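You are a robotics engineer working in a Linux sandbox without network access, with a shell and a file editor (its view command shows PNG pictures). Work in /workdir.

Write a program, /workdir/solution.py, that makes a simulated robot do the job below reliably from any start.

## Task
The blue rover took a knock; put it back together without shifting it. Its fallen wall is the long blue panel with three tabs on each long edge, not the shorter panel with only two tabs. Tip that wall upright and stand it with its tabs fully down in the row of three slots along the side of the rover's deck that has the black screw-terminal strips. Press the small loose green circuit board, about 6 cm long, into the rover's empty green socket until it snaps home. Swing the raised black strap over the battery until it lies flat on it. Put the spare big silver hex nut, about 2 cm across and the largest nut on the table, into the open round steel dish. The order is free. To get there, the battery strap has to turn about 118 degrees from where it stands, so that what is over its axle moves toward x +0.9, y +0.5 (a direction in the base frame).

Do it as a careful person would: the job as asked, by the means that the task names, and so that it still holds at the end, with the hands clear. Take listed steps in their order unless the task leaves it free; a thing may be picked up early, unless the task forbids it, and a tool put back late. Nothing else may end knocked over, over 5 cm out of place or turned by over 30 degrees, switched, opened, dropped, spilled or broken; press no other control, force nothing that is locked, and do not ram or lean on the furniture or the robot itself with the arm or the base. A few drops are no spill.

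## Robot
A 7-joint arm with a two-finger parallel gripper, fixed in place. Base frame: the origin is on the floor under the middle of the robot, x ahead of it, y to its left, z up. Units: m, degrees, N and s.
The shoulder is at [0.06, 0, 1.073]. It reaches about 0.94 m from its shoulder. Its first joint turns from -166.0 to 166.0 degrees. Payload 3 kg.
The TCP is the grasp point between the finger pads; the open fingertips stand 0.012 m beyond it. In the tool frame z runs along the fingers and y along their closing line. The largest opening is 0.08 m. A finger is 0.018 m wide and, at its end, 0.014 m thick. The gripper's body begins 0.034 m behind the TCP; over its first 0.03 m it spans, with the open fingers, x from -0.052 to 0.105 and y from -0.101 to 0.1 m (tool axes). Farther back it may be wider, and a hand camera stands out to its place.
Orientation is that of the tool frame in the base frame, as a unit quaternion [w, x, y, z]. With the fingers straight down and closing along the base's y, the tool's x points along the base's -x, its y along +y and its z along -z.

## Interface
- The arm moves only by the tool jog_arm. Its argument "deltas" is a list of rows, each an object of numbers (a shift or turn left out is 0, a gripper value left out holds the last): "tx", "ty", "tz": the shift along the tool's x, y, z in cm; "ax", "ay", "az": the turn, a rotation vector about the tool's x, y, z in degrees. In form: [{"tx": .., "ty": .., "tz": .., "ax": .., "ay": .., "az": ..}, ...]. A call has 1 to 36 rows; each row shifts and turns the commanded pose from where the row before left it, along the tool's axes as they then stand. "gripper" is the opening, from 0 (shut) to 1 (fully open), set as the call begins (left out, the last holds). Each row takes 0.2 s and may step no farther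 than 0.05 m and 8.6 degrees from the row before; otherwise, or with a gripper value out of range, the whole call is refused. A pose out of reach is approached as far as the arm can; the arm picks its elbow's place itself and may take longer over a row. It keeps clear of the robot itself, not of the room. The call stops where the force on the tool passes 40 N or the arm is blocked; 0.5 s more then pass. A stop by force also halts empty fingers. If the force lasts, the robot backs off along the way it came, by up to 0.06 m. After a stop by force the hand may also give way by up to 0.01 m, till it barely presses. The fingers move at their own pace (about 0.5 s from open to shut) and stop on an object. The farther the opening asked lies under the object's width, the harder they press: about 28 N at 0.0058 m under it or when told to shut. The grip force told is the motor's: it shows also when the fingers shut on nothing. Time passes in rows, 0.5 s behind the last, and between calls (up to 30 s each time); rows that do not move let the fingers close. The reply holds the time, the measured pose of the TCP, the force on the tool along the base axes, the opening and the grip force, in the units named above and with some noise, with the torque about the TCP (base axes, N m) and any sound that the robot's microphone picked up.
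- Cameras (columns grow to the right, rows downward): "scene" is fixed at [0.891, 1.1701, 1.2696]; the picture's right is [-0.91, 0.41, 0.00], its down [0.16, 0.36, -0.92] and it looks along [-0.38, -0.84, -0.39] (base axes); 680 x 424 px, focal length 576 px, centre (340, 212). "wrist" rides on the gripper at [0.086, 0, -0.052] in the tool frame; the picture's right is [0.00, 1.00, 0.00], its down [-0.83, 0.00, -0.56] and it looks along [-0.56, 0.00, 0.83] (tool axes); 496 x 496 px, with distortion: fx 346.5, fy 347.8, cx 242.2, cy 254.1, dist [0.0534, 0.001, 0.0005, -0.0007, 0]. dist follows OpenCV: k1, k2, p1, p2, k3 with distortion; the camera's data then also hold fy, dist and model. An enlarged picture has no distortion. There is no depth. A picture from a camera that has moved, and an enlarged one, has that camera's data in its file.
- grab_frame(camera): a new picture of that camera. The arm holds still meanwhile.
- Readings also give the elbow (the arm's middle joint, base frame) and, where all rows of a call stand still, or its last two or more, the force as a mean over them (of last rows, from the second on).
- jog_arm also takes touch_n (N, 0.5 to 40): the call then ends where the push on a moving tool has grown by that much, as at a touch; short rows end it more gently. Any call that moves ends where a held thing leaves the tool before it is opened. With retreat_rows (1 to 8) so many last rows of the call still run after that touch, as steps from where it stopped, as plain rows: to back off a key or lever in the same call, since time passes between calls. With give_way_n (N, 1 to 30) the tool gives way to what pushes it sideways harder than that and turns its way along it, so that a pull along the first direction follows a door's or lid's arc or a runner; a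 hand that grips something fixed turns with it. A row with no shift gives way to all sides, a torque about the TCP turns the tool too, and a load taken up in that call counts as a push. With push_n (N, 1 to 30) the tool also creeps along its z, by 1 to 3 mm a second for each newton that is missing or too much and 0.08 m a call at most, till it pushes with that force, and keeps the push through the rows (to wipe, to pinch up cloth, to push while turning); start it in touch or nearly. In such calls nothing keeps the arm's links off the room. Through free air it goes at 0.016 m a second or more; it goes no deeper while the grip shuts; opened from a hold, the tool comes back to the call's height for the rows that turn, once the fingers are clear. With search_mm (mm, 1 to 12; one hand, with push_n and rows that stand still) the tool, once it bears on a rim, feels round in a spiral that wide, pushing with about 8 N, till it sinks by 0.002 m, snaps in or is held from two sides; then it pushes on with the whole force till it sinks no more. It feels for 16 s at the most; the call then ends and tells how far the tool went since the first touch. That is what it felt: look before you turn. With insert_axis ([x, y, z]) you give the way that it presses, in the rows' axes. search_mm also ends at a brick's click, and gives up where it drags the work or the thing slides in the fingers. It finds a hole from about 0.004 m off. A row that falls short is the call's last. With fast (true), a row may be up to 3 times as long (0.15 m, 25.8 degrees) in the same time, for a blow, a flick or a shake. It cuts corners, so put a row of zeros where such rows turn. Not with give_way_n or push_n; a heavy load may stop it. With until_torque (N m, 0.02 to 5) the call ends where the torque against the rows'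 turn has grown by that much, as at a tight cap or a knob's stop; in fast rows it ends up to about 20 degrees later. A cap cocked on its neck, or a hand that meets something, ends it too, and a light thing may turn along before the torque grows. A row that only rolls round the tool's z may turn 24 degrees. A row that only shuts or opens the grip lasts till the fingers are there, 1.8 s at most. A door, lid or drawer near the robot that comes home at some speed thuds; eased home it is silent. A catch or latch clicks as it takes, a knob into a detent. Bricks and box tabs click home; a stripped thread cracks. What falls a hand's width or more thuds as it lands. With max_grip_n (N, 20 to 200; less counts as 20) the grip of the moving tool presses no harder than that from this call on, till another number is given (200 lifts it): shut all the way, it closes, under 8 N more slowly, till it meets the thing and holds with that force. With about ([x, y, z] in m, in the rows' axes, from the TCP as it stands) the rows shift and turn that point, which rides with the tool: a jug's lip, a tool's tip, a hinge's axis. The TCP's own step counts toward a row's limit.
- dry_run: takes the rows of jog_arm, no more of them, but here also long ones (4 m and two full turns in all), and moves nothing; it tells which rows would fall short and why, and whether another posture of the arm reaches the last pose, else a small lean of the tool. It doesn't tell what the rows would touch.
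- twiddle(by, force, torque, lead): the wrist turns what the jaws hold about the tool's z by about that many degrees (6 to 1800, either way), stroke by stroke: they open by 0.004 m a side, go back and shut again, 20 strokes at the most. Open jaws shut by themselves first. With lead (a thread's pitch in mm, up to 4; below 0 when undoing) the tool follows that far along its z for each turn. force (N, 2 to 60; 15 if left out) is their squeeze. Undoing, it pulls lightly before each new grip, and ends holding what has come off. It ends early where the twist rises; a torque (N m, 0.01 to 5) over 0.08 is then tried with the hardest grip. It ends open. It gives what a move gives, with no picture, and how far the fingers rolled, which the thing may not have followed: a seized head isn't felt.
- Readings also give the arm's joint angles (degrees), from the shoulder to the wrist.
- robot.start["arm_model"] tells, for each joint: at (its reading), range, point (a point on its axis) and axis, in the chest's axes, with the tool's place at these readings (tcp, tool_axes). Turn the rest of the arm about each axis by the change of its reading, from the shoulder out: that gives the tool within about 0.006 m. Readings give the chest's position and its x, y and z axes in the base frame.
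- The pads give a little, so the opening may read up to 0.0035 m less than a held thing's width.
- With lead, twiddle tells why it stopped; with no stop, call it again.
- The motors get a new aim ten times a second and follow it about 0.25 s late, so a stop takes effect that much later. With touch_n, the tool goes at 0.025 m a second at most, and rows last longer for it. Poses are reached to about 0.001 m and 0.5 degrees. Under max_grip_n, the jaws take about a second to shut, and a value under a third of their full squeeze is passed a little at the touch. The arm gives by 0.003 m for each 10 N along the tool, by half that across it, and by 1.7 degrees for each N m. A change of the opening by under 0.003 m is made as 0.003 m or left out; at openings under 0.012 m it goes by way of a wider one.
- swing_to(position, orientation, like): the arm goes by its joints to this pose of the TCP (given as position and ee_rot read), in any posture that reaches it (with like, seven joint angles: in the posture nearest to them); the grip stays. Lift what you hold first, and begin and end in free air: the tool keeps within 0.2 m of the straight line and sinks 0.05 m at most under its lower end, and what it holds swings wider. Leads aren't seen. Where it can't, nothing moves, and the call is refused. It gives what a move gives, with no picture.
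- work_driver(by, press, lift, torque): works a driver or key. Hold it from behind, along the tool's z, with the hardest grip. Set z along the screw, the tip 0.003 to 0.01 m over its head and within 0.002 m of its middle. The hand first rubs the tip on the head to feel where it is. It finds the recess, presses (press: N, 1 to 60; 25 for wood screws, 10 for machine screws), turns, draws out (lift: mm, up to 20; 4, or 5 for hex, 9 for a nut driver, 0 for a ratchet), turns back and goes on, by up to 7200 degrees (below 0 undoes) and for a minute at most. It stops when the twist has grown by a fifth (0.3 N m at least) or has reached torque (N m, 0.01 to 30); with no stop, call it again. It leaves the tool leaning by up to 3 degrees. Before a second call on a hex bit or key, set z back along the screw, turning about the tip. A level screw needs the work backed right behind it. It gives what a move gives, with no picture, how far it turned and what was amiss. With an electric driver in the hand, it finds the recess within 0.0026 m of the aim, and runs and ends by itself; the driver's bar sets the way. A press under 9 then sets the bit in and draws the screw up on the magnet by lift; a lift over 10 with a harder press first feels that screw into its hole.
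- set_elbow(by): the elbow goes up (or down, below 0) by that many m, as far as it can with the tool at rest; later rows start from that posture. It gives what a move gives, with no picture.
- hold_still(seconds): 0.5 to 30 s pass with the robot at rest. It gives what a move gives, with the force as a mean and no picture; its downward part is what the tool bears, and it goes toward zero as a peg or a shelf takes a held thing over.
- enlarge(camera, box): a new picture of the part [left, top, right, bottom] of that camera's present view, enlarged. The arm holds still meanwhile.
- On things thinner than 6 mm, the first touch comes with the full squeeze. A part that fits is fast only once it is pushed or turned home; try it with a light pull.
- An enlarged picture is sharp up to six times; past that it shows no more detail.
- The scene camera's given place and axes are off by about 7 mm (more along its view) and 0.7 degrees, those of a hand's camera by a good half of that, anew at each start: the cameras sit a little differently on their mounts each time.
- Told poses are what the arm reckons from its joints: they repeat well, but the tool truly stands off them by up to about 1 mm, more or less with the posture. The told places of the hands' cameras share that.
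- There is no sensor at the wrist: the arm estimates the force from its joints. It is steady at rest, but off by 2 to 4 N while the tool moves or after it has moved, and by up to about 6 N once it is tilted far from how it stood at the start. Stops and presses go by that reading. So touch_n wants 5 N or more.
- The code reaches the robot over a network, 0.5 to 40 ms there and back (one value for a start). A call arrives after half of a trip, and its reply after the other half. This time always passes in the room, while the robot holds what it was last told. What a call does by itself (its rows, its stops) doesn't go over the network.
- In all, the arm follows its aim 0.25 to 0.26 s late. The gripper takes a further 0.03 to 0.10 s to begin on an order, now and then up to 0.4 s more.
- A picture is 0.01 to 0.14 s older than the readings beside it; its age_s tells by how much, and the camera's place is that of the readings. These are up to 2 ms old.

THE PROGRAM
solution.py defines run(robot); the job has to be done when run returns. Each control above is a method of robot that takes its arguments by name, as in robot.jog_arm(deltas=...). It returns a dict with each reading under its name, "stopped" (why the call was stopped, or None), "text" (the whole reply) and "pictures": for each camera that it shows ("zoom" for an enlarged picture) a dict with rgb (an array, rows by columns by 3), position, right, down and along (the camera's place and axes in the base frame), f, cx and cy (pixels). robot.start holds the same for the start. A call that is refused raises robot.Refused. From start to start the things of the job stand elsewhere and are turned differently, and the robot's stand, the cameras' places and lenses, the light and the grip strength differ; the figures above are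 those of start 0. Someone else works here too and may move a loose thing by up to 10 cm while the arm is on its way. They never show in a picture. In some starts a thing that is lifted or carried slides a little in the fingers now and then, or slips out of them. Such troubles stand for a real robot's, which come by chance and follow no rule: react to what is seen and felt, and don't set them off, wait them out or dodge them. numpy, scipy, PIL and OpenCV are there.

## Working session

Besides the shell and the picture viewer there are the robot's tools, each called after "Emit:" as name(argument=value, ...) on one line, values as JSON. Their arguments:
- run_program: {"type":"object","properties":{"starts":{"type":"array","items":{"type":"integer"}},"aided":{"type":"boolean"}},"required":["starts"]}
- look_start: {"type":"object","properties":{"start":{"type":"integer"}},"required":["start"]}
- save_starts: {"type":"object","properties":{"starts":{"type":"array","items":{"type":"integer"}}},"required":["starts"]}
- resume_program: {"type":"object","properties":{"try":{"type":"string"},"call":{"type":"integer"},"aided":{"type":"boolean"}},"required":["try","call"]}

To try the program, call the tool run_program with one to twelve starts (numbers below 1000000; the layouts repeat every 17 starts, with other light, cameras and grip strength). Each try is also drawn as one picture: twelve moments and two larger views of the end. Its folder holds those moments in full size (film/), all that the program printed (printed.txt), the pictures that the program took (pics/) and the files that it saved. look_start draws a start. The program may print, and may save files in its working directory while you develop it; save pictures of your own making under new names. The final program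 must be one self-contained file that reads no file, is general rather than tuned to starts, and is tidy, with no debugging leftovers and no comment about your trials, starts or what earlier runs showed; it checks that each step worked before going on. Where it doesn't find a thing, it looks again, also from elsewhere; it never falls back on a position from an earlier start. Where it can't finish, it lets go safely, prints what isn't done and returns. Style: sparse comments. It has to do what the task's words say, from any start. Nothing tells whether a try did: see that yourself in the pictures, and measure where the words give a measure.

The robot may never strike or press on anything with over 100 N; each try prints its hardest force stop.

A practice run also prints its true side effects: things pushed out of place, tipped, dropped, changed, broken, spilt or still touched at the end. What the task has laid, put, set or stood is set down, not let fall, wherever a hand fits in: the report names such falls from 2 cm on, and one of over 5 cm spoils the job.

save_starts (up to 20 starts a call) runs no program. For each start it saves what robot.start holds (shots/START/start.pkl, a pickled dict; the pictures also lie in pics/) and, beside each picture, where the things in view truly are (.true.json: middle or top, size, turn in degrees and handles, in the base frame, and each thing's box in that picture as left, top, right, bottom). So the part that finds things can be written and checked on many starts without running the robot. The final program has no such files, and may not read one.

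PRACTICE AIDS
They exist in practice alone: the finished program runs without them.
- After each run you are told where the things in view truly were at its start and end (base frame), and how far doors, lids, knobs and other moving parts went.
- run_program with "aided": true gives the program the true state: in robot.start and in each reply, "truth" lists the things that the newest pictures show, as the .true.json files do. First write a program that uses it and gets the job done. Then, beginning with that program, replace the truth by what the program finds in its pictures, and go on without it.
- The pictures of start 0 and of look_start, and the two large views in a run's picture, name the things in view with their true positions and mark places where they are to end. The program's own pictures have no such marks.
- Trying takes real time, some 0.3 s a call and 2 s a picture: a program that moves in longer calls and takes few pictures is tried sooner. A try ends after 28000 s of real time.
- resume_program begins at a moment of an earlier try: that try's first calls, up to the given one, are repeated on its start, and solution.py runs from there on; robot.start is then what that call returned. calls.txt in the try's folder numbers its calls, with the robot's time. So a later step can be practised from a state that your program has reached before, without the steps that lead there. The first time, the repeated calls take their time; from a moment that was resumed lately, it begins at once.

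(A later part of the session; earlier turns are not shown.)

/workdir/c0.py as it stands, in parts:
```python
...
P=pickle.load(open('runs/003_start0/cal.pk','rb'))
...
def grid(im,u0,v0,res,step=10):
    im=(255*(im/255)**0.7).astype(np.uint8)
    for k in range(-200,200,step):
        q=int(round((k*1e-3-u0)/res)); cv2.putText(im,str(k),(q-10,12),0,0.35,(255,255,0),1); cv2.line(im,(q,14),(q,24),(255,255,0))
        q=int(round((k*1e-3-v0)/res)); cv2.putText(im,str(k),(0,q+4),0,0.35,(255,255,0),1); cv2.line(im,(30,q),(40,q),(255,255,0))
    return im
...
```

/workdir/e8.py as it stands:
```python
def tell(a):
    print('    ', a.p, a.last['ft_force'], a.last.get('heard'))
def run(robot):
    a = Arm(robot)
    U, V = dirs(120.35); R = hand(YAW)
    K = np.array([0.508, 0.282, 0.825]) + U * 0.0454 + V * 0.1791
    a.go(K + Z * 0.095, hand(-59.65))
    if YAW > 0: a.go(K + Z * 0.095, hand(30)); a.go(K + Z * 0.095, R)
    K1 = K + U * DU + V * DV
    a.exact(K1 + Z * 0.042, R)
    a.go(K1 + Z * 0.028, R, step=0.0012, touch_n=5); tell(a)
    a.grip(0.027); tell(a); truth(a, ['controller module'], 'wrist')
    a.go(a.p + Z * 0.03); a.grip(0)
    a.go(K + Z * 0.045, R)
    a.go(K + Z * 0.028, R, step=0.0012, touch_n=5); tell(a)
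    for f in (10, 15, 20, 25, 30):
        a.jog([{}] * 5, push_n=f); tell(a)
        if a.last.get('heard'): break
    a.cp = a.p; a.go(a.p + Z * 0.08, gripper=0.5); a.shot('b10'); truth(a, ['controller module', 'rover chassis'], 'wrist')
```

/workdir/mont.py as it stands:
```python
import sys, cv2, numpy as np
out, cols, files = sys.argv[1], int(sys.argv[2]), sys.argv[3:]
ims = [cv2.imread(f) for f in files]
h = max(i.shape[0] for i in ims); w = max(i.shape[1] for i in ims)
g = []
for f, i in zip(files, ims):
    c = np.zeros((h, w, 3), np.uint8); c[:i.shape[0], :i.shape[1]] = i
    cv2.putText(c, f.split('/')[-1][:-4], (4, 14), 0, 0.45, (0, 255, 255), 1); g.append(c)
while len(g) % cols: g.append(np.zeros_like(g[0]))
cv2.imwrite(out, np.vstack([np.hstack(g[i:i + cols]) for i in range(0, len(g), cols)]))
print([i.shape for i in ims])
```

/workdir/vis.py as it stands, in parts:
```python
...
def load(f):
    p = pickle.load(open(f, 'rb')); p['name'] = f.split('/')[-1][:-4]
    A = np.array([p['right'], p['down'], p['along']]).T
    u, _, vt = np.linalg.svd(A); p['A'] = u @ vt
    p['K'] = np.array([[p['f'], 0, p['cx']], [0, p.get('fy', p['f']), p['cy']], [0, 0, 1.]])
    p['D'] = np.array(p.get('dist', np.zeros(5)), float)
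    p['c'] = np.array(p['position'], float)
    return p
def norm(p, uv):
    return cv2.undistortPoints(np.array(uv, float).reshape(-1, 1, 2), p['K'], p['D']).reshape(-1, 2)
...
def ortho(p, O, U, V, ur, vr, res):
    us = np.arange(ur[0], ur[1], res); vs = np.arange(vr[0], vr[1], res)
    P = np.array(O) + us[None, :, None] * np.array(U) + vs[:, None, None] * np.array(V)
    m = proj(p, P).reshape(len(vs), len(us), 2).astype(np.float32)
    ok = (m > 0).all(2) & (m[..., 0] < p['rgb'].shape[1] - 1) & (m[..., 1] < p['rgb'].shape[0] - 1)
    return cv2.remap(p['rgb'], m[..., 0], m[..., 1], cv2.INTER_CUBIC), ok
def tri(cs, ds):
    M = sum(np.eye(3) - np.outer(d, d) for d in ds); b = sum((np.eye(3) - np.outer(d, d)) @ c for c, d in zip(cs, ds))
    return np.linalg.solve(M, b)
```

View /workdir/v/m.png

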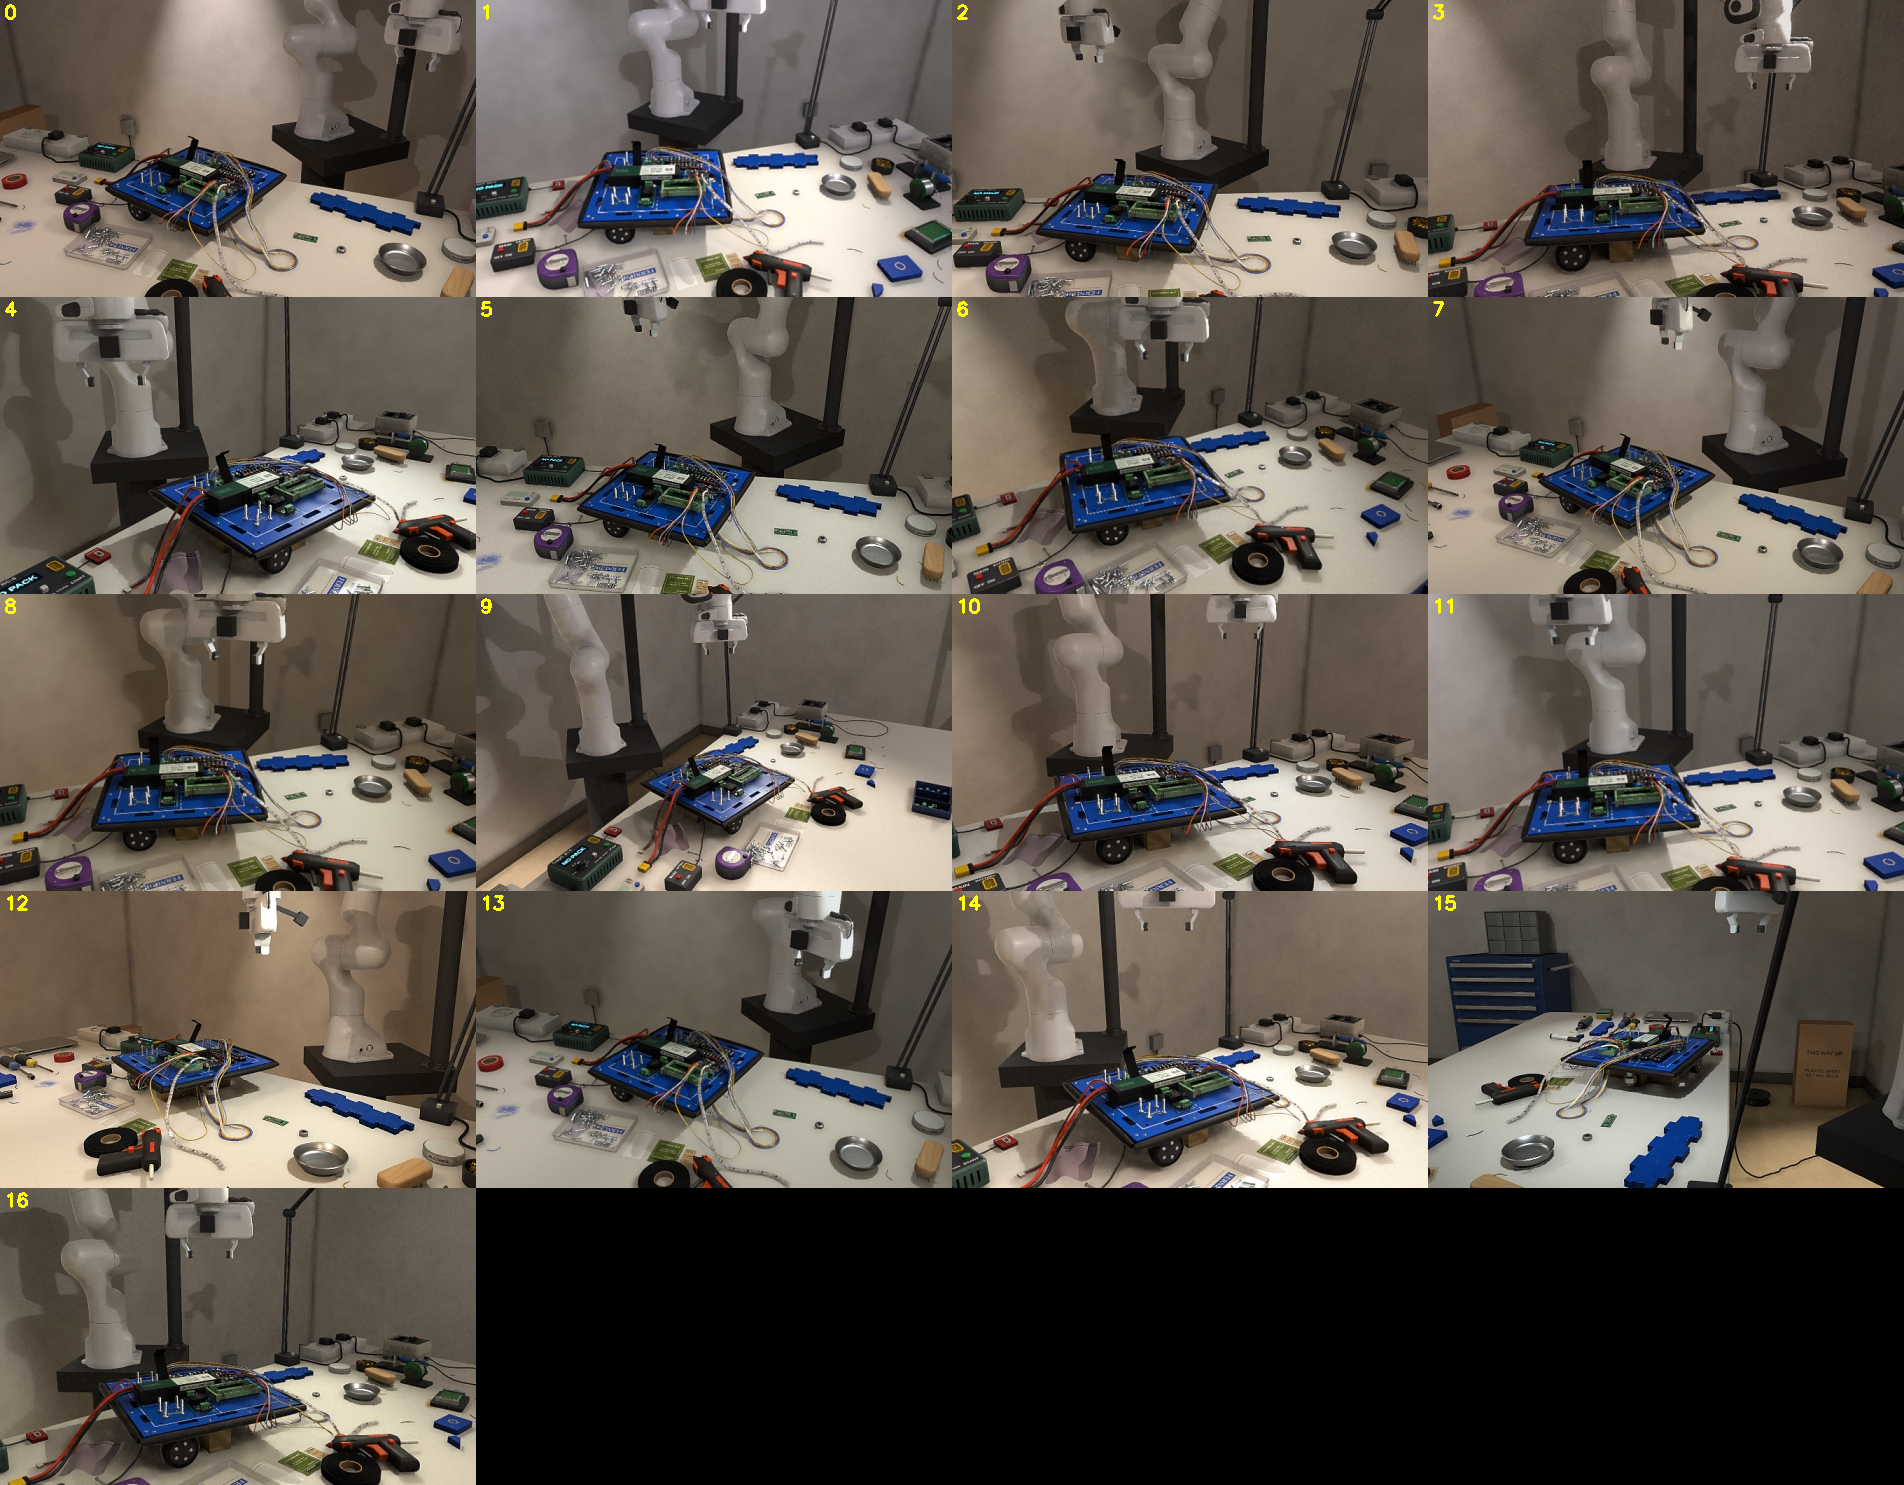

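```bash
cd /workdir && python3 mont.py v/m.png 4 runs/003_start0/{rover,slots,slot1,sock,sock_top,strap,board_top,nut_top}.png runs/008_start0/u{1,2,4,6}.png && ls runs/002_start0 runs/009_start0 runs/008_start0 | tr '\n' ' '
```

```text
[(496, 496, 3), (496, 496, 3), (496, 496, 3), (496, 496, 3), (496, 496, 3), (496, 496, 3), (496, 496, 3), (496, 496, 3), (496, 496, 3), (496, 496, 3), (496, 496, 3), (496, 496, 3)]
runs/002_start0: board.pkl board.png board_z.pkl board_z.png calls.txt film film.png loose.pkl loose.png loose_z.pkl loose_z.png panel.pkl panel.png panel_z.pkl panel_z.png pics printed.txt rover.pkl rover.png rover_z.pkl rover_z.png rover_z0.pkl rover_z0.png rover_z1.pkl rover_z1.png rover_z2.pkl rover_z2.png rover_z3.pkl rover_z3.png scene_z.pkl scene_z.png solution.py  runs/008_start0: calls.txt film film.png pics printed.txt solution.py u0.pkl u0.png u1.pkl u1.png u2.pkl u2.png u3.pkl u3.png u4.pkl u4.png u5.pkl u5.png u6.pkl u6.png  runs/009_start0: b0.pkl b0.png b1.pkl b1.png b10.pkl b10.png b2.pkl b2.png b3.pkl b3.png b4.pkl b4.png b5.pkl b5.png b6.pkl b6.png b7.pkl b7.png b8.pkl b8.png b9.pkl b9.png calls.txt film film.png pics printed.txt solution.py 
```

View /workdir/v/m.png

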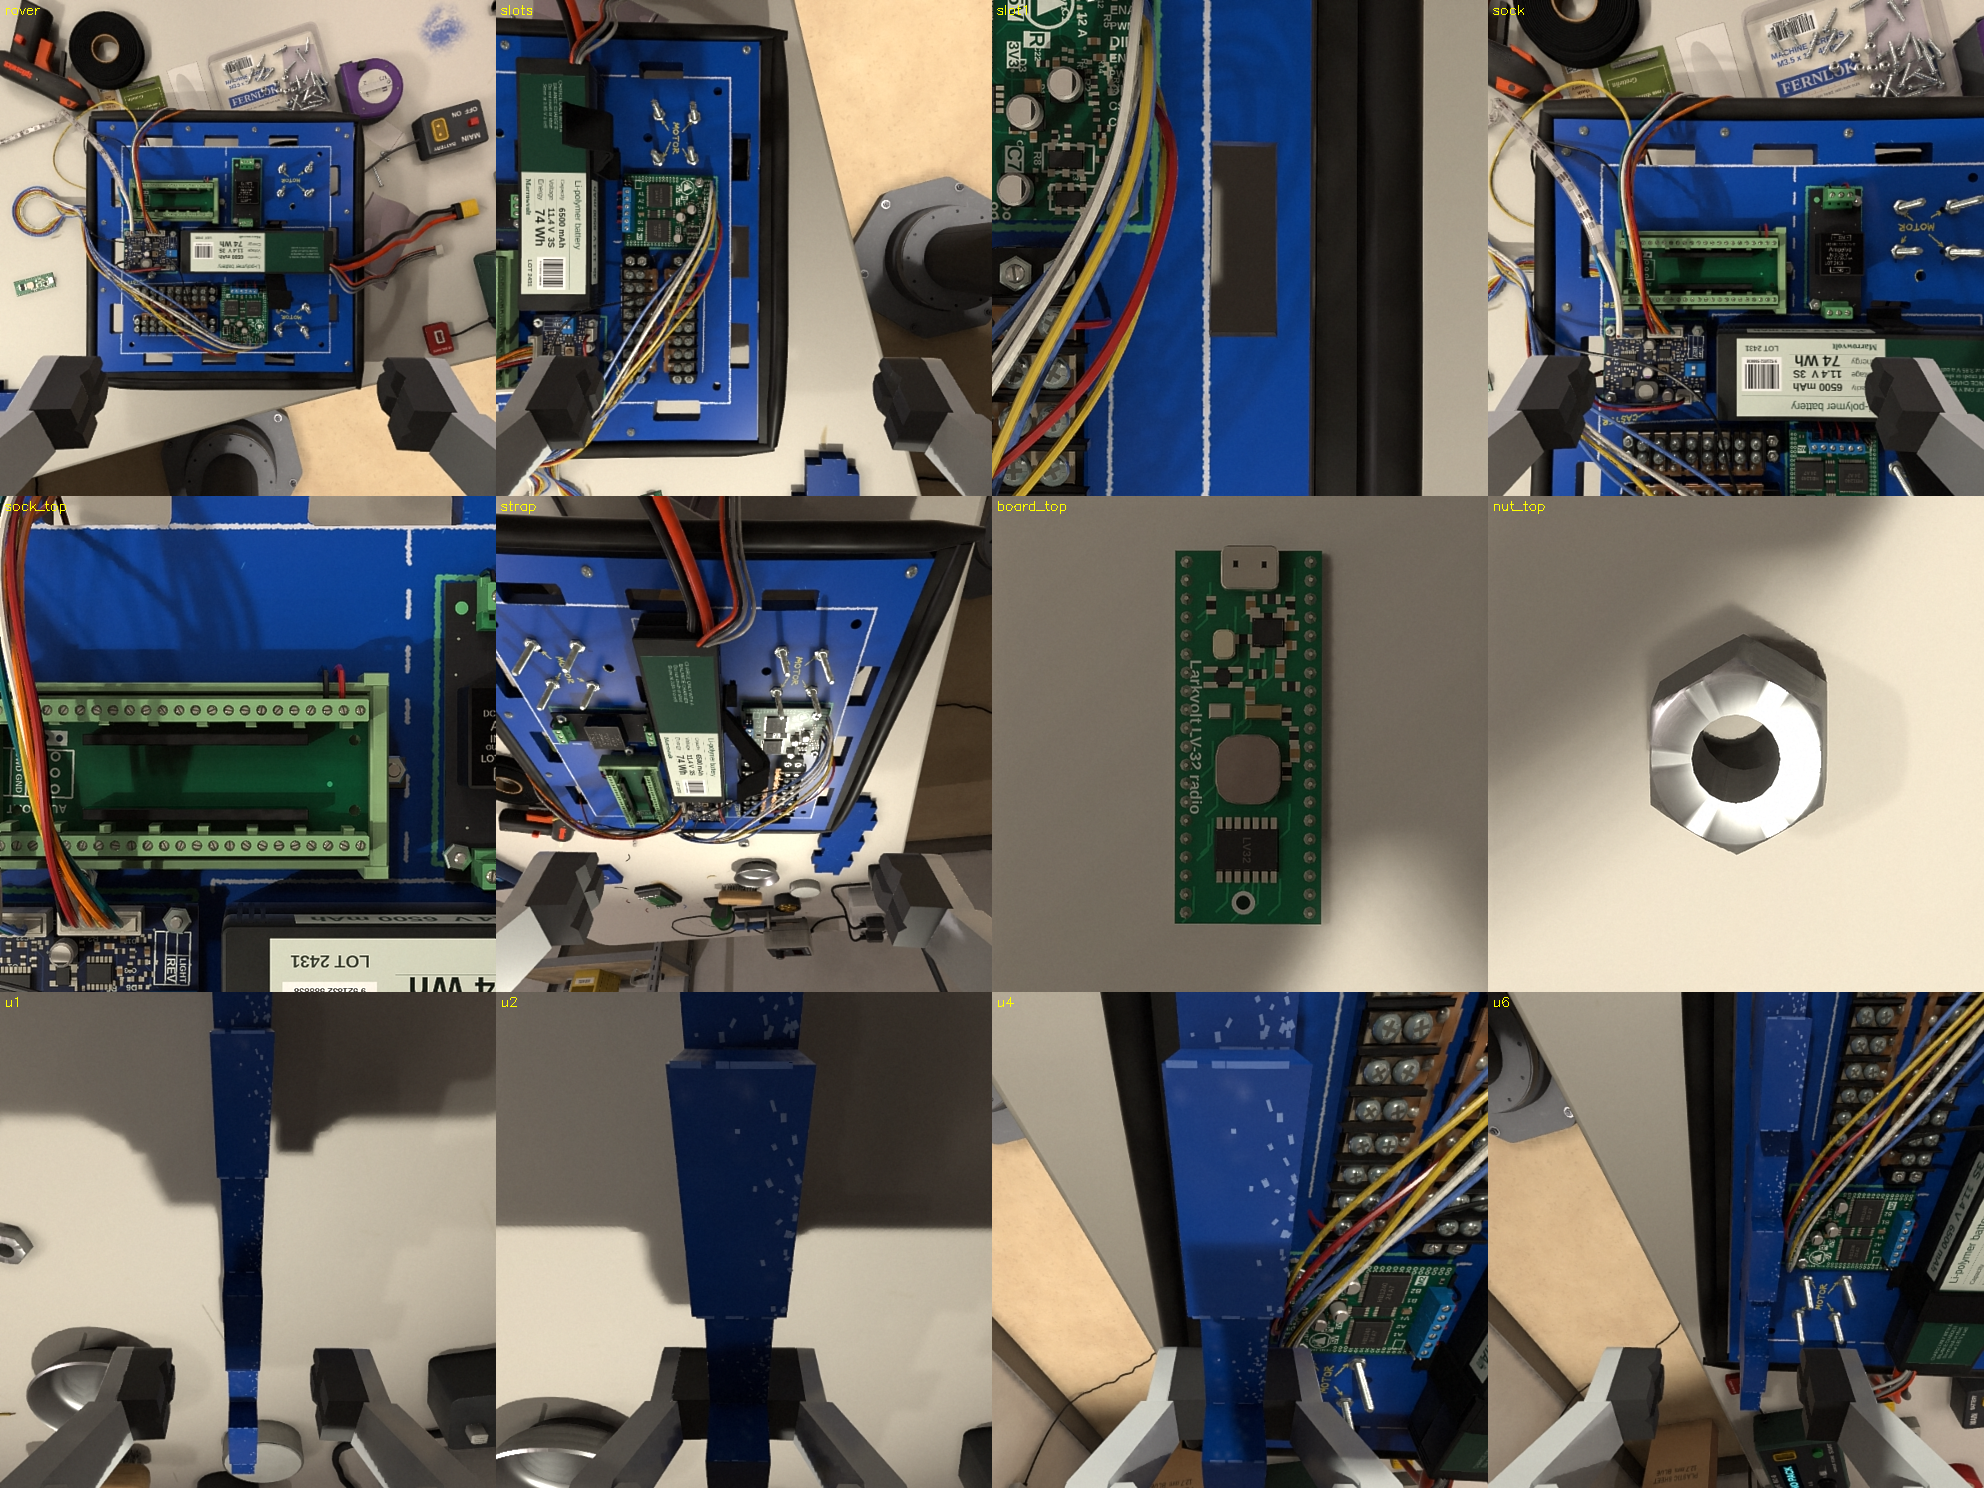

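```bash
cd /workdir && python3 mont.py v/m.png 4 runs/009_start0/b{0,2,3,4,5,7,8,10}.png; (cat base.py; echo "YAW, DU, DV = -59.65, 0.002, 0.0"; cat e8.py) > solution.py
```

```text
[(496, 496, 3), (496, 496, 3), (496, 496, 3), (496, 496, 3), (496, 496, 3), (496, 496, 3), (496, 496, 3), (496, 496, 3)]
```

View /workdir/v/m.png

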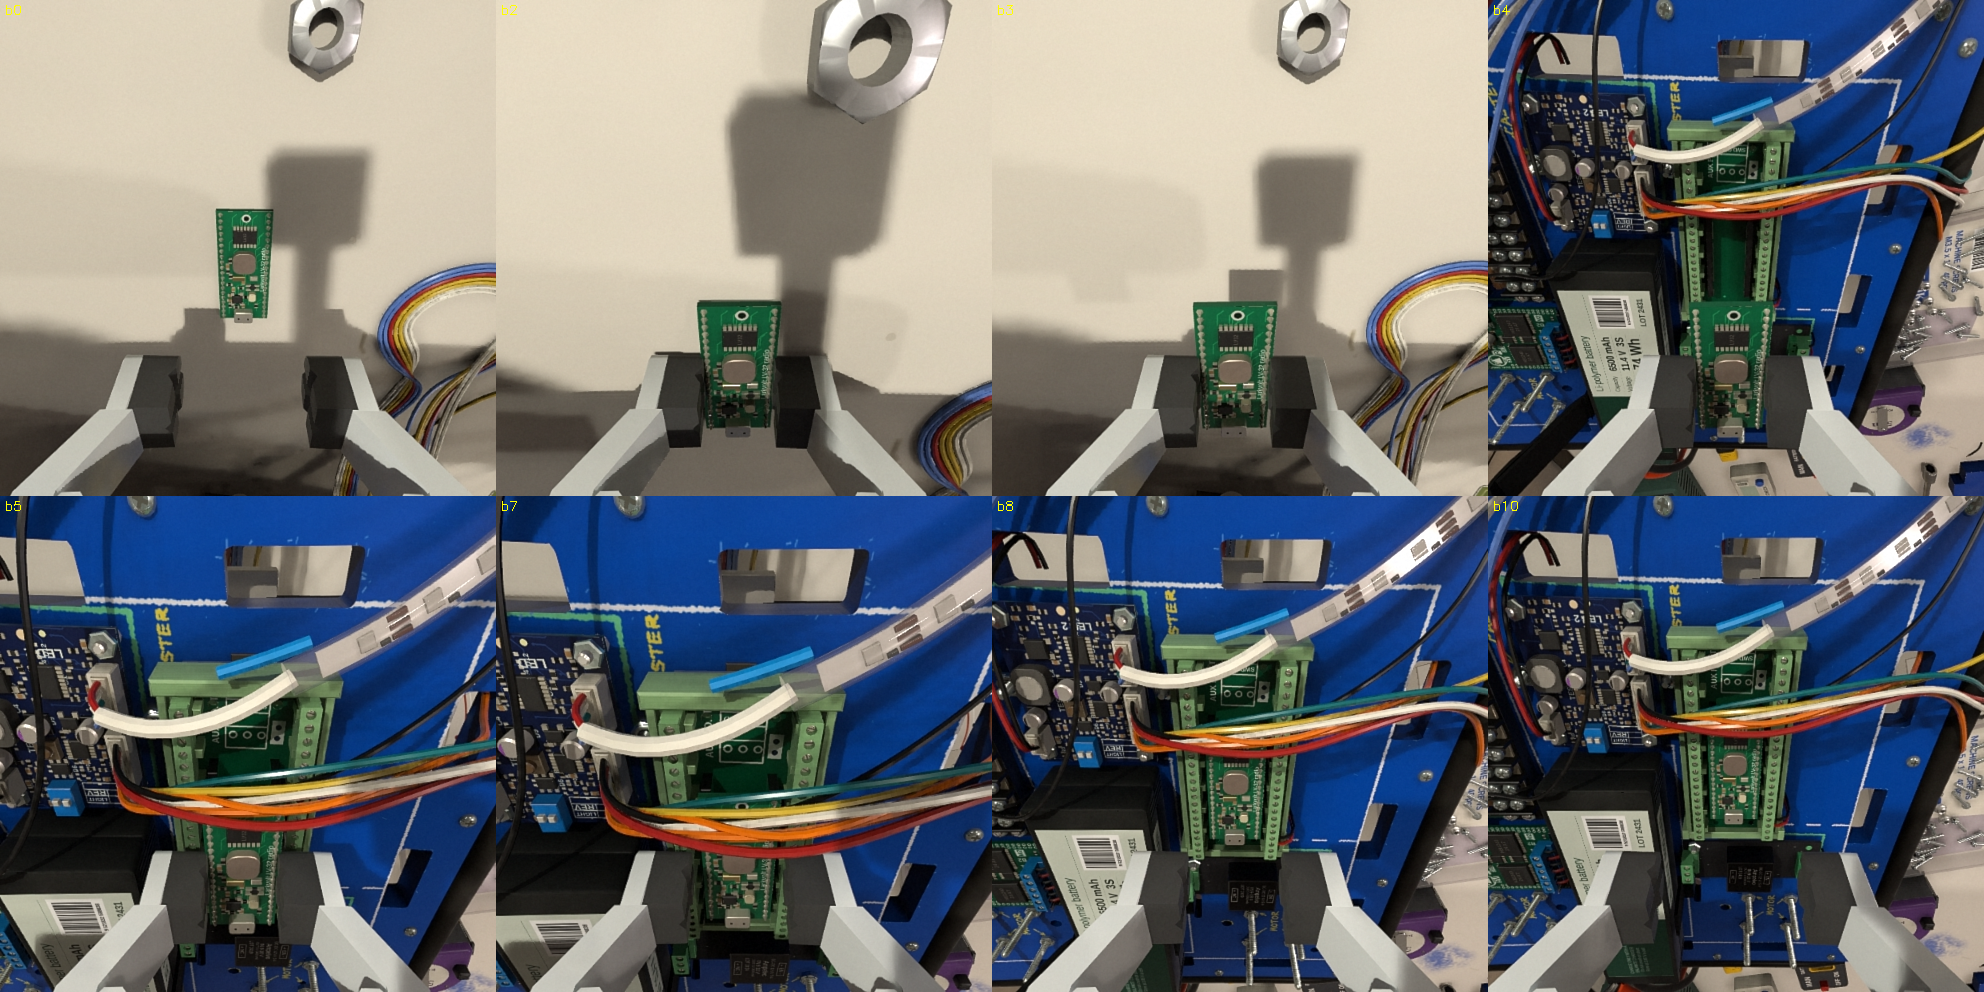

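Emit:
resume_program(try="009_start0", call=18, aided=true)

```text
start 0: the program ran to its end; ended at 36 s after 18 calls; force stops 0; side effects: none; picture: runs/011_start0/film.png
truly, at the start (base frame, m): slotted wall panel middle [0.269, 0.518, 0.746], turned -60.0 degrees; far deck slots top [0.508, 0.282, 0.812], turned 120.0 degrees; rover chassis middle [0.574, 0.429, 0.805], turned 120.0 degrees; battery strap middle [0.61, 0.269, 0.88], turned to 120.0 degrees (shut -3.0, open 170.0); nut middle [0.403, 0.615, 0.744], turned 135.0 degrees; steel parts dish middle [0.322, 0.7, 0.752], turned -138.0 degrees; work lamp switch middle [0.113, 0.585, 0.774], slid to 0.008 (shut 0.0, open 0.008); work lamp cord middle [0.077, 0.701, 0.754]
truly, at the end (base frame, m): slotted wall panel middle [0.269, 0.518, 0.746], turned -60.0 degrees; rover chassis middle [0.574, 0.429, 0.805], turned 120.0 degrees; battery strap middle [0.61, 0.269, 0.88], turned to 120.2 degrees (shut -3.0, open 170.0); nut middle [0.403, 0.615, 0.744], turned 135.0 degrees; steel parts dish middle [0.322, 0.7, 0.752], turned -138.0 degrees; controller module middle [0.64, 0.412, 0.849], turned 123.0 degrees; reverse switch middle [0.588, 0.39, 0.837], slid to 0.0 (shut 0.0, open 0.003); light switch middle [0.585, 0.388, 0.837], slid to 0.0 (shut 0.0, open 0.003); caster nut middle [0.601, 0.425, 0.827], turned 120.0 degrees; test button middle [0.576, 0.404, 0.835], slid to -0.0 (shut 0.0, open 0.001); caster nut middle [0.553, 0.397, 0.827], turned 120.0 degrees; rover battery middle [0.636, 0.307, 0.839], turned 120.0 degrees; motor nut middle [0.708, 0.317, 0.827], turned 120.0 degrees; motor nut middle [0.732, 0.329, 0.827], turned 120.0 degrees; timber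 stand middle [0.63, 0.322, 0.776], turned 120.0 degrees; motor nut middle [0.724, 0.289, 0.827], turned 120.0 degrees
truly, parts that move: battery strap turns from -3 (shut) to 170 (open) degrees: 120 at the start, 120 to 120.2 on the way, 120.2 at the end; work lamp switch slides from 0 (shut) to 8 (open) mm: 8 at the start, 8 to 8 on the way, 8 at the end; reverse switch slides from 0 (shut) to 3 (open) mm: 0 at the start, 0 to 0 on the way, 0 at the end; light switch slides from 0 (shut) to 3 (open) mm: 0 at the start, 0 to 0 on the way, 0 at the end; test button slides from 0 (shut) to 1 (open) mm: -0 at the start, -0 to -0 on the way, -0 at the end; drive wheel turns from 0 (shut) to 360 (open) degrees: 0 at the start, 0 to 0 on the way, 0 at the end
go [0.6396 0.4117 0.92  ] err [0.4 0.3 0.6] [ 0.01  0.26 -0.19] F [1.9, -2.6, 0.2] w 0.0194 27.6  
go [0.6386 0.4134 0.867 ] err [ 0.9 -1.3  1. ] [ 0.06  0.1  -0.25] F [4.4, -2.6, 0.5] w 0.0194 28.0  
go [0.6386 0.4134 0.867 ] err [-0.1  0.3 -0.5] [-0.21 -0.14 -0.1 ] F [4.1, -2.9, 0.3] w 0.0194 28.1  
go [0.6386 0.4134 0.867 ] err [ 0.3  0.5 -0.1] [ 0.26 -0.01  0.06] F [4.0, -1.1, 0.1] w 0.0194 27.9  
go [0.6386 0.4134 0.867 ] err [-0.4 -0.1 -0.2] [ 0.27  0.24 -0.19] F [3.9, -2.2, -0.5] w 0.0194 28.2  
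go [0.6386 0.4134 0.853 ] err [-1.1  0.5 11.1] [0.17 0.3  0.06] F [1.2, -0.3, -0.2] w 0.0194 28.5 stopped in row 7: the force on the tool changed by as much as was aske 
     [0.6375 0.4139 0.8641] [1.2, -0.3, -0.2] None
grip 0.027 0.0266 0.0 [0.7, 0.9, -0.4]
     [0.6373 0.414  0.8641] [0.7, 0.9, -0.4] None
[{'name': 'controller module', 'centre': [0.64, 0.412, 0.85], 'yaw': 123.0, 'tilt': 0, 'foot_top_z': [0.847, 0.852]}]
go [0.6373 0.414  0.8941] err [-0.5 -0.3 -0.7] [-0.06 -0.1   0.06] F [-0.2, 0.0, -1.2] w 0.0266 0.0  
grip 0 0.0 21.9 [0.1, 0.2, -0.9]
go [0.6396 0.4117 0.87  ] err [-0.7 -0.3 -0.2] [-0.06 -0.1   0.06] F [-0.4, 0.3, 0.3] w 0.0 22.1  
go [0.6396 0.4117 0.853 ] err [-0.1  0.1 10.8] [-0.06 -0.1   0.06] F [0.6, -0.4, 1.0] w 0.0 22.2 stopped in row 8: the force on the tool changed by as much as was aske 
     [0.6395 0.4118 0.8638] [0.6, -0.4, 1.0] None
     [0.6399 0.4121 0.8635] [-1.5, -0.9, 9.0] None
     [0.64   0.4122 0.8633] [-3.6, -2.3, 14.4] None
     [0.6397 0.4121 0.8623] [-7.6, -5.3, 19.4] snap
go [0.6397 0.4121 0.9423] err [ -0.5  -0.8 -10.9] [-0.21 -0.14  0.06] F [0.1, 2.3, -0.2] w 0.04 0.0  
[{'name': 'rover chassis', 'centre': [0.574, 0.429, 0.805], 'yaw': 120.0, 'tilt': 0, 'foot_top_z': [0.739, 0.87]}, {'name': 'controller module', 'centre': [0.64, 0.412, 0.849], 'yaw': 123.0, 'tilt': 0, 'foot_top_z': [0.846, 0.851]}]
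```

```bash
cd /workdir && (cat base.py; echo "YAW, DU, DV = -59.65, -0.003, 0.0015"; cat e8.py) | sed 's/        print(.go.*$/        pass/' > solution.py; grep -c pass solution.py
```

```text
1
```

Emit:
resume_program(try="009_start0", call=18, aided=true)

```text
start 0: the program ran to its end; ended at 40 s after 20 calls; force stops 0; side effects: none; picture: runs/012_start0/film.png
truly, at the start (base frame, m): slotted wall panel middle [0.269, 0.518, 0.746], turned -60.0 degrees; far deck slots top [0.508, 0.282, 0.812], turned 120.0 degrees; rover chassis middle [0.574, 0.429, 0.805], turned 120.0 degrees; battery strap middle [0.61, 0.269, 0.88], turned to 120.0 degrees (shut -3.0, open 170.0); nut middle [0.403, 0.615, 0.744], turned 135.0 degrees; steel parts dish middle [0.322, 0.7, 0.752], turned -138.0 degrees; work lamp switch middle [0.113, 0.585, 0.774], slid to 0.008 (shut 0.0, open 0.008); work lamp cord middle [0.077, 0.701, 0.754]
truly, at the end (base frame, m): slotted wall panel middle [0.269, 0.518, 0.746], turned -60.0 degrees; rover chassis middle [0.575, 0.429, 0.805], turned 120.0 degrees; battery strap middle [0.61, 0.269, 0.88], turned to 120.2 degrees (shut -3.0, open 170.0); nut middle [0.403, 0.615, 0.744], turned 135.0 degrees; steel parts dish middle [0.322, 0.7, 0.752], turned -138.0 degrees; controller module middle [0.644, 0.411, 0.848], turned 120.0 degrees; reverse switch middle [0.588, 0.39, 0.837], slid to 0.0 (shut 0.0, open 0.003); light switch middle [0.585, 0.388, 0.837], slid to 0.0 (shut 0.0, open 0.003); caster nut middle [0.602, 0.425, 0.827], turned 120.0 degrees; test button middle [0.577, 0.404, 0.835], slid to -0.0 (shut 0.0, open 0.001); caster nut middle [0.553, 0.397, 0.827], turned 120.0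 degrees; rover battery middle [0.636, 0.307, 0.839], turned 120.0 degrees; motor nut middle [0.708, 0.316, 0.827], turned 120.0 degrees; motor nut middle [0.732, 0.328, 0.827], turned 120.0 degrees; timber stand middle [0.63, 0.321, 0.776], turned 120.0 degrees; motor nut middle [0.724, 0.289, 0.827], turned 120.0 degrees
truly, parts that move: battery strap turns from -3 (shut) to 170 (open) degrees: 120 at the start, 120 to 120.2 on the way, 120.2 at the end; work lamp switch slides from 0 (shut) to 8 (open) mm: 8 at the start, 8 to 8 on the way, 8 at the end; reverse switch slides from 0 (shut) to 3 (open) mm: 0 at the start, 0 to 0 on the way, 0 at the end; light switch slides from 0 (shut) to 3 (open) mm: 0 at the start, 0 to 0 on the way, 0 at the end; test button slides from 0 (shut) to 1 (open) mm: -0 at the start, -0 to -0 on the way, -0 at the end; drive wheel turns from 0 (shut) to 360 (open) degrees: 0 at the start, 0 to 0 on the way, 0 at the end
     [0.6421 0.41   0.8602] [-1.1, -0.3, 0.2] None
grip 0.027 0.0266 0.1 [-0.5, 0.5, -0.4]
     [0.6421 0.41   0.8602] [-0.5, 0.5, -0.4] None
[{'name': 'controller module', 'centre': [0.642, 0.41, 0.85], 'yaw': 120.0, 'tilt': 0, 'foot_top_z': [0.847, 0.852]}]
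grip 0 0.0 21.5 [1.0, 0.1, 0.2]
     [0.6398 0.4122 0.8637] [0.6, 0.3, 1.8] None
     [0.6403 0.4125 0.8635] [-1.6, -0.2, 10.1] None
     [0.6404 0.4123 0.8622] [-4.4, -2.2, 15.8] None
     [0.6405 0.4123 0.8622] [-6.6, -3.7, 21.2] None
     [0.6407 0.4124 0.8621] [-8.5, -5.0, 26.2] None
     [0.6409 0.4124 0.8621] [-10.3, -5.4, 29.8] None
[{'name': 'rover chassis', 'centre': [0.575, 0.429, 0.805], 'yaw': 120.0, 'tilt': 0, 'foot_top_z': [0.739, 0.87]}, {'name': 'controller module', 'centre': [0.644, 0.411, 0.848], 'yaw': 120.0, 'tilt': 0, 'foot_top_z': [0.846, 0.851]}]
```

```bash
cd /workdir && cat > t.py <<'E'
from c0 import *
a=np.radians(-45); U=np.array([np.cos(a),np.sin(a),0]); V=np.array([np.sin(a),-np.cos(a),0])
out=[]
for n in ('board_top','board_obl','board_side'):
    p=P[n]; O=np.array([0.446,0.544,0.7416]); d=(p['c']-O); print(n, np.round([d@U,d@V,d[2]],4), p['f'])
    im,ok=ortho(p,O,U,V,(-0.032,0.032),(-0.016,0.016),0.00008)
    out.append(grid(im,-0.032,-0.016,0.00008,5))
A=np.vstack(out)[...,::-1]
B=np.vstack([cv2.resize(cv2.imread(f'shots/{i}/pics/000_scene.png')[:200,340:],None,fx=2,fy=2) for i in (2,16,10)])
cv2.imwrite('v/m.png',np.hstack([A[:1200],B[:1200]]))
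import json
for i in (2,16,10): print(json.load(open(f'shots/{i}/pics/000_scene.json')))
E
python3 t.py; grep -A1 -E "^== (2|16|10) " all.txt | grep -v ^-- | cut -c1-110
```

```text
board_top [-1.900e-03  1.000e-04  2.007e-01] 1422.5
board_obl [ 0.1172 -0.0002  0.1234] 1209.0
board_side [0.0007 0.1273 0.1117] 1204.3
{'position': [1.0885, 0.9709, 1.2108], 'right': [-0.6727, 0.7399, 0.0], 'down': [0.232, 0.211, -0.9495], 'along': [-0.7025, -0.6388, -0.3136], 'f': 582.5, 'cx': 340.0, 'cy': 212.0, 'age_s': 0.031}
{'position': [1.313, 0.4442, 1.1037], 'right': [-0.0341, 0.9994, 0.0], 'down': [0.2147, 0.0073, -0.9767], 'along': [-0.9761, -0.0333, -0.2148], 'f': 582.5, 'cx': 340.0, 'cy': 212.0, 'age_s': 0.042}
{'position': [1.3327, 0.5145, 1.1327], 'right': [-0.1385, 0.9904, 0.0], 'down': [0.2551, 0.0357, -0.9663], 'along': [-0.9569, -0.1338, -0.2576], 'f': 582.5, 'cx': 340.0, 'cy': 212.0, 'age_s': 0.032}
== 2 [0.4126, -0.0097, 1.1105] [-0.001, 0.0, 1.0, 0.0] [-0.0001, 0.0001, 1.0731] [-0.3, -36.9, -1.1, 147.5, -0
    {'name': 'slotted wall panel', 'centre': [0.198, 0.518, 0.746], 'size': [0.262, 0.013, 0.073], 'yaw': -60.
== 10 [0.0834, 0.4738, 1.1244] [0.0, 0.0, 1.0, 0.0] [0.0, -0.0001, 1.0731] [68.4, -15.5, 17.2, 126.8, 4.9, 68.
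    {'name': 'slotted wall panel', 'centre': [0.234, 0.482, 0.746], 'size': [0.262, 0.013, 0.073], 'yaw': -60.
== 16 [0.3382, 0.3479, 1.0929] [0.0, 0.0, 1.0, 0.0] [0.0001, 0.0002, 1.0729] [51.0, -18.6, 0.3, 135.3, 0.1, 63
    {'name': 'slotted wall panel', 'centre': [0.198, 0.518, 0.746], 'size': [0.262, 0.013, 0.073], 'yaw': -60.
```

View /workdir/v/m.png

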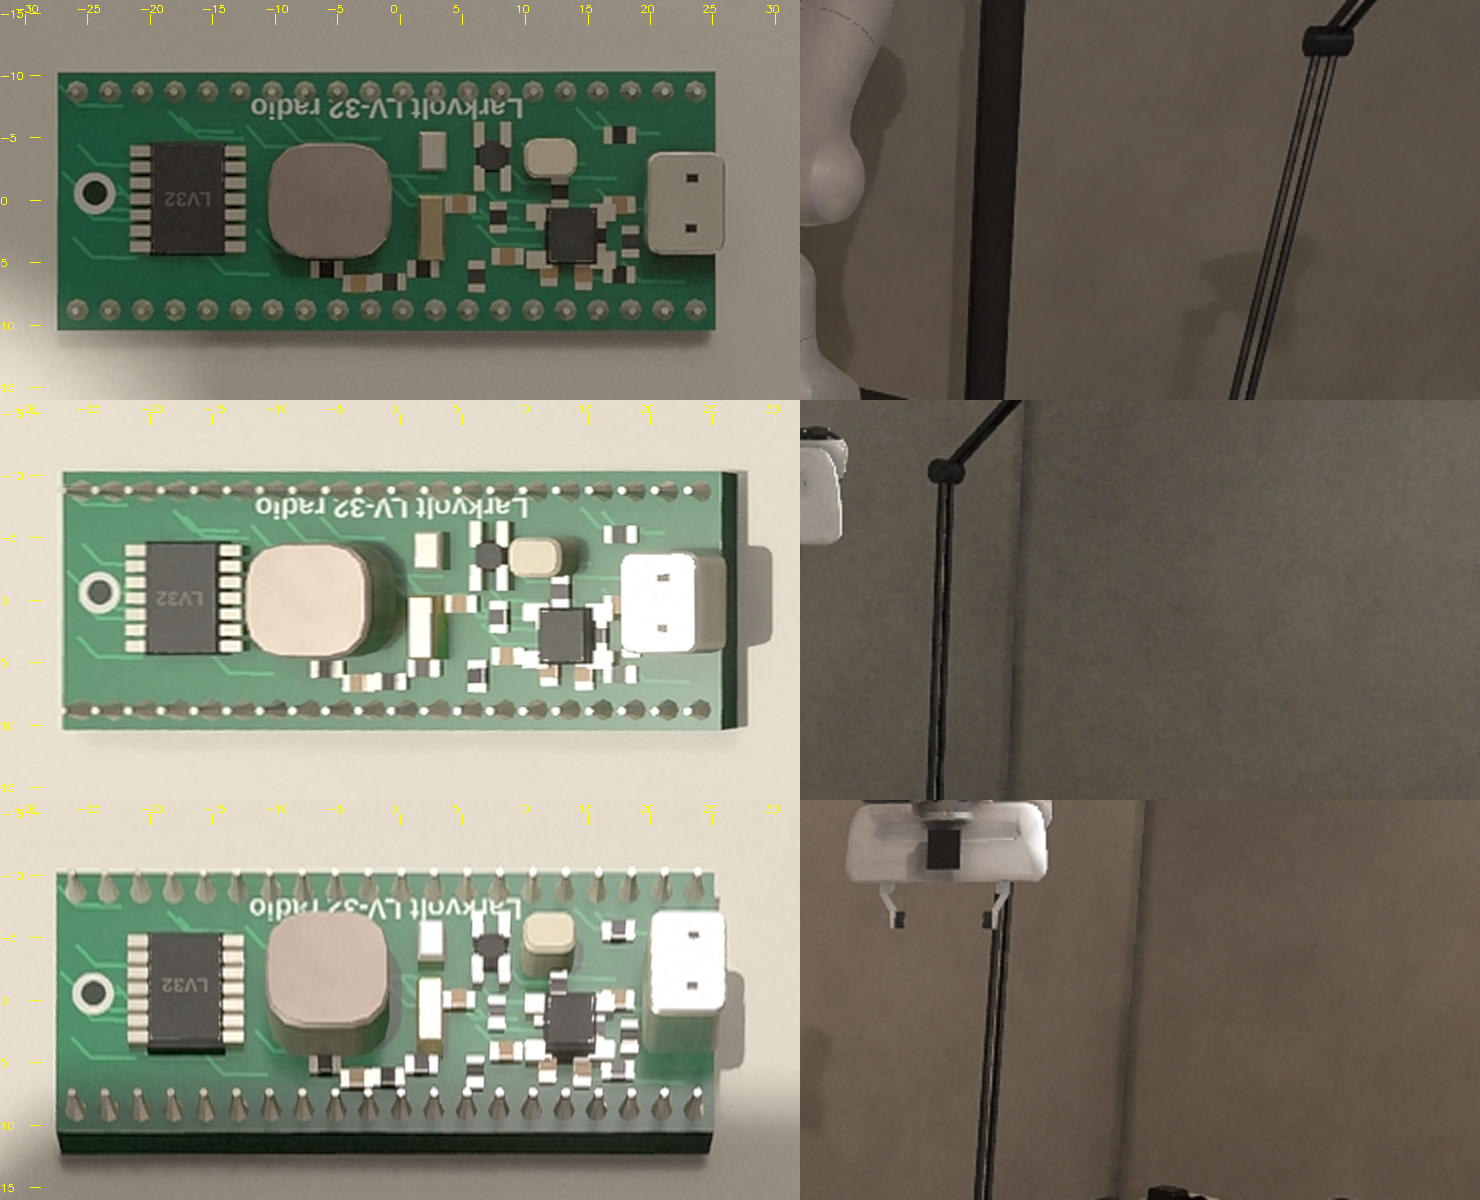

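```bash
cd /workdir && cat > t.py <<'E'
import numpy as np, json
from vis import tri
def ray(i,u,v):
    c=json.load(open(f'shots/{i}/pics/000_scene.json')); d=np.array(c['along'])+(u-340)/c['f']*np.array(c['right'])+(v-212)/c['f']*np.array(c['down'])
    return np.array(c['position']), d/np.linalg.norm(d)
c1,a1=ray(2,604,20); _,b1=ray(2,623,0); c2,a2=ray(16,413,35.5); _,b2=ray(16,446.5,0)
print(tri([c1,c2],[a1,a2])); d=np.cross(np.cross(a1,b1),np.cross(a2,b2)); print(d/np.linalg.norm(d))
import pickle
s=pickle.load(open('shots/0/start.pkl','rb')); print(s.keys()); print(s['arm_model'])
E
python3 t.py; sed -n 1,12p runs/003_start0/calls.txt | cut -c1-200; ls runs/012_start0/pics | head; cat e2.py | head -30
```

```text
[-0.09048646  0.56489102  1.2113714 ]
[-0.24105655 -0.66886522 -0.7032148 ]
dict_keys(['stopped', 'text', 'clock', 'position', 'ee_rot', 'ft_force', 'ft_torque', 'width', 'grasp_force', 'joint angles', 'elbow', 'chest position', 'chest axes', 'pictures', 'arm_model'])
{'at': [67.08, -21.71, 19.17, 139.33, 7.94, 61.55, 81.18], 'range': [[-164.0, 164.0], [-99.0, 99.0], [-164.0, 164.0], [6.0, 174.0], [-164.0, 164.0], [-33.0, 179.0], [-209.0, 119.0]], 'point': [[0.06, 0.0, 0.0], [0.06, 0.0, 0.0], [0.0145, -0.1077, 0.2936], [0.0177, -0.0304, 0.3224], [0.0642, 0.3434, 0.2111], [0.0642, 0.3434, 0.2111], [0.0777, 0.4303, 0.104]], 'axis': [[0.0, 0.0, 1.0], [-0.9211, 0.3894, 0.0], [-0.144, -0.3407, 0.9291], [-0.9888, 0.0868, -0.1215], [0.1348, 0.8685, -0.4769], [-0.9882, 0.1534, 0.0], [0.0, -0.0005, -1.0]], 'slides': [False, False, False, False, False, False, False], 'tcp': [0.0777, 0.4302, 0.004], 'tool_axes': [[-1.0, 0.0001, 0.0], [0.0001, 1.0, -0.0005], [0.0, -0.0005, -1.0]]}
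1 2.7 s jog_arm
2 7.6 s jog_arm
3 9.9 s jog_arm
4 9.9 s enlarge
5 10.0 s enlarge
6 12.0 s jog_arm
7 12.0 s enlarge
8 15.2 s jog_arm
9 15.2 s enlarge
10 18.1 s jog_arm
11 19.6 s jog_arm
12 19.7 s grab_frame
023_wrist.json
023_wrist.png
032_wrist.json
032_wrist.png
045_wrist.json
045_wrist.png
046_wrist.json
046_wrist.png
def zoom(a, name, P, half):
    pic = a.r.grab_frame(camera='wrist')['pictures']['wrist'] if False else None
    R = a.R; c = a.p + R @ CAM
    d = R.T @ (np.array(P) - c)
    z = d @ np.array([-0.5626, 0, 0.8267]); x = d[1]; y = d @ np.array([-0.8267, 0, -0.5626])
    u, v = 242 + 347 * x / z, 254 + 347 * y / z; h = 347 * half / z
    return a.shot(name, [int(max(0, u - h)), int(max(0, v - h)), int(min(496, u + h)), int(min(496, v + h))])
U = np.array([-0.5, 0.866, 0]); V = np.array([0.866, 0.5, 0])
def run(robot):
    a = Arm(robot)
    a.go([0.35, 0.40, 1.1])
    a.go([0.35, 0.40, 1.1], hand(120))
    a.cam_to([0.446, 0.544, 0.742], 0.2, 135)
    zoom(a, 'board_top', [0.446, 0.544, 0.742], 0.035)
    zoom(a, 'nut_top', [0.403, 0.615, 0.744], 0.025)
    a.cam_to([0.446, 0.544, 0.742], 0.17, 135, -10)
    zoom(a, 'board_obl', [0.446, 0.544, 0.742], 0.035)
    a.cam_to([0.446, 0.544, 0.742], 0.17, 45, -15)
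    zoom(a, 'board_side', [0.446, 0.544, 0.742], 0.035)
    a.go([0.45, 0.45, 1.05], hand(120))
    S = np.array([0.508, 0.282, 0.825])
    a.cam_to(S, 0.26, 120)
    a.shot('slots')
    for i in range(3):
        zoom(a, f'slot{i}', S + U * (i - 1) * 0.075, 0.05)
    a.go([0.50, 0.35, 1.05], hand(210, 20))
    a.cam_to([0.63, 0.32, 0.825], 0.40, 210)
    a.shot('rover')
    for i in range(3):
        for j in range(3):
```

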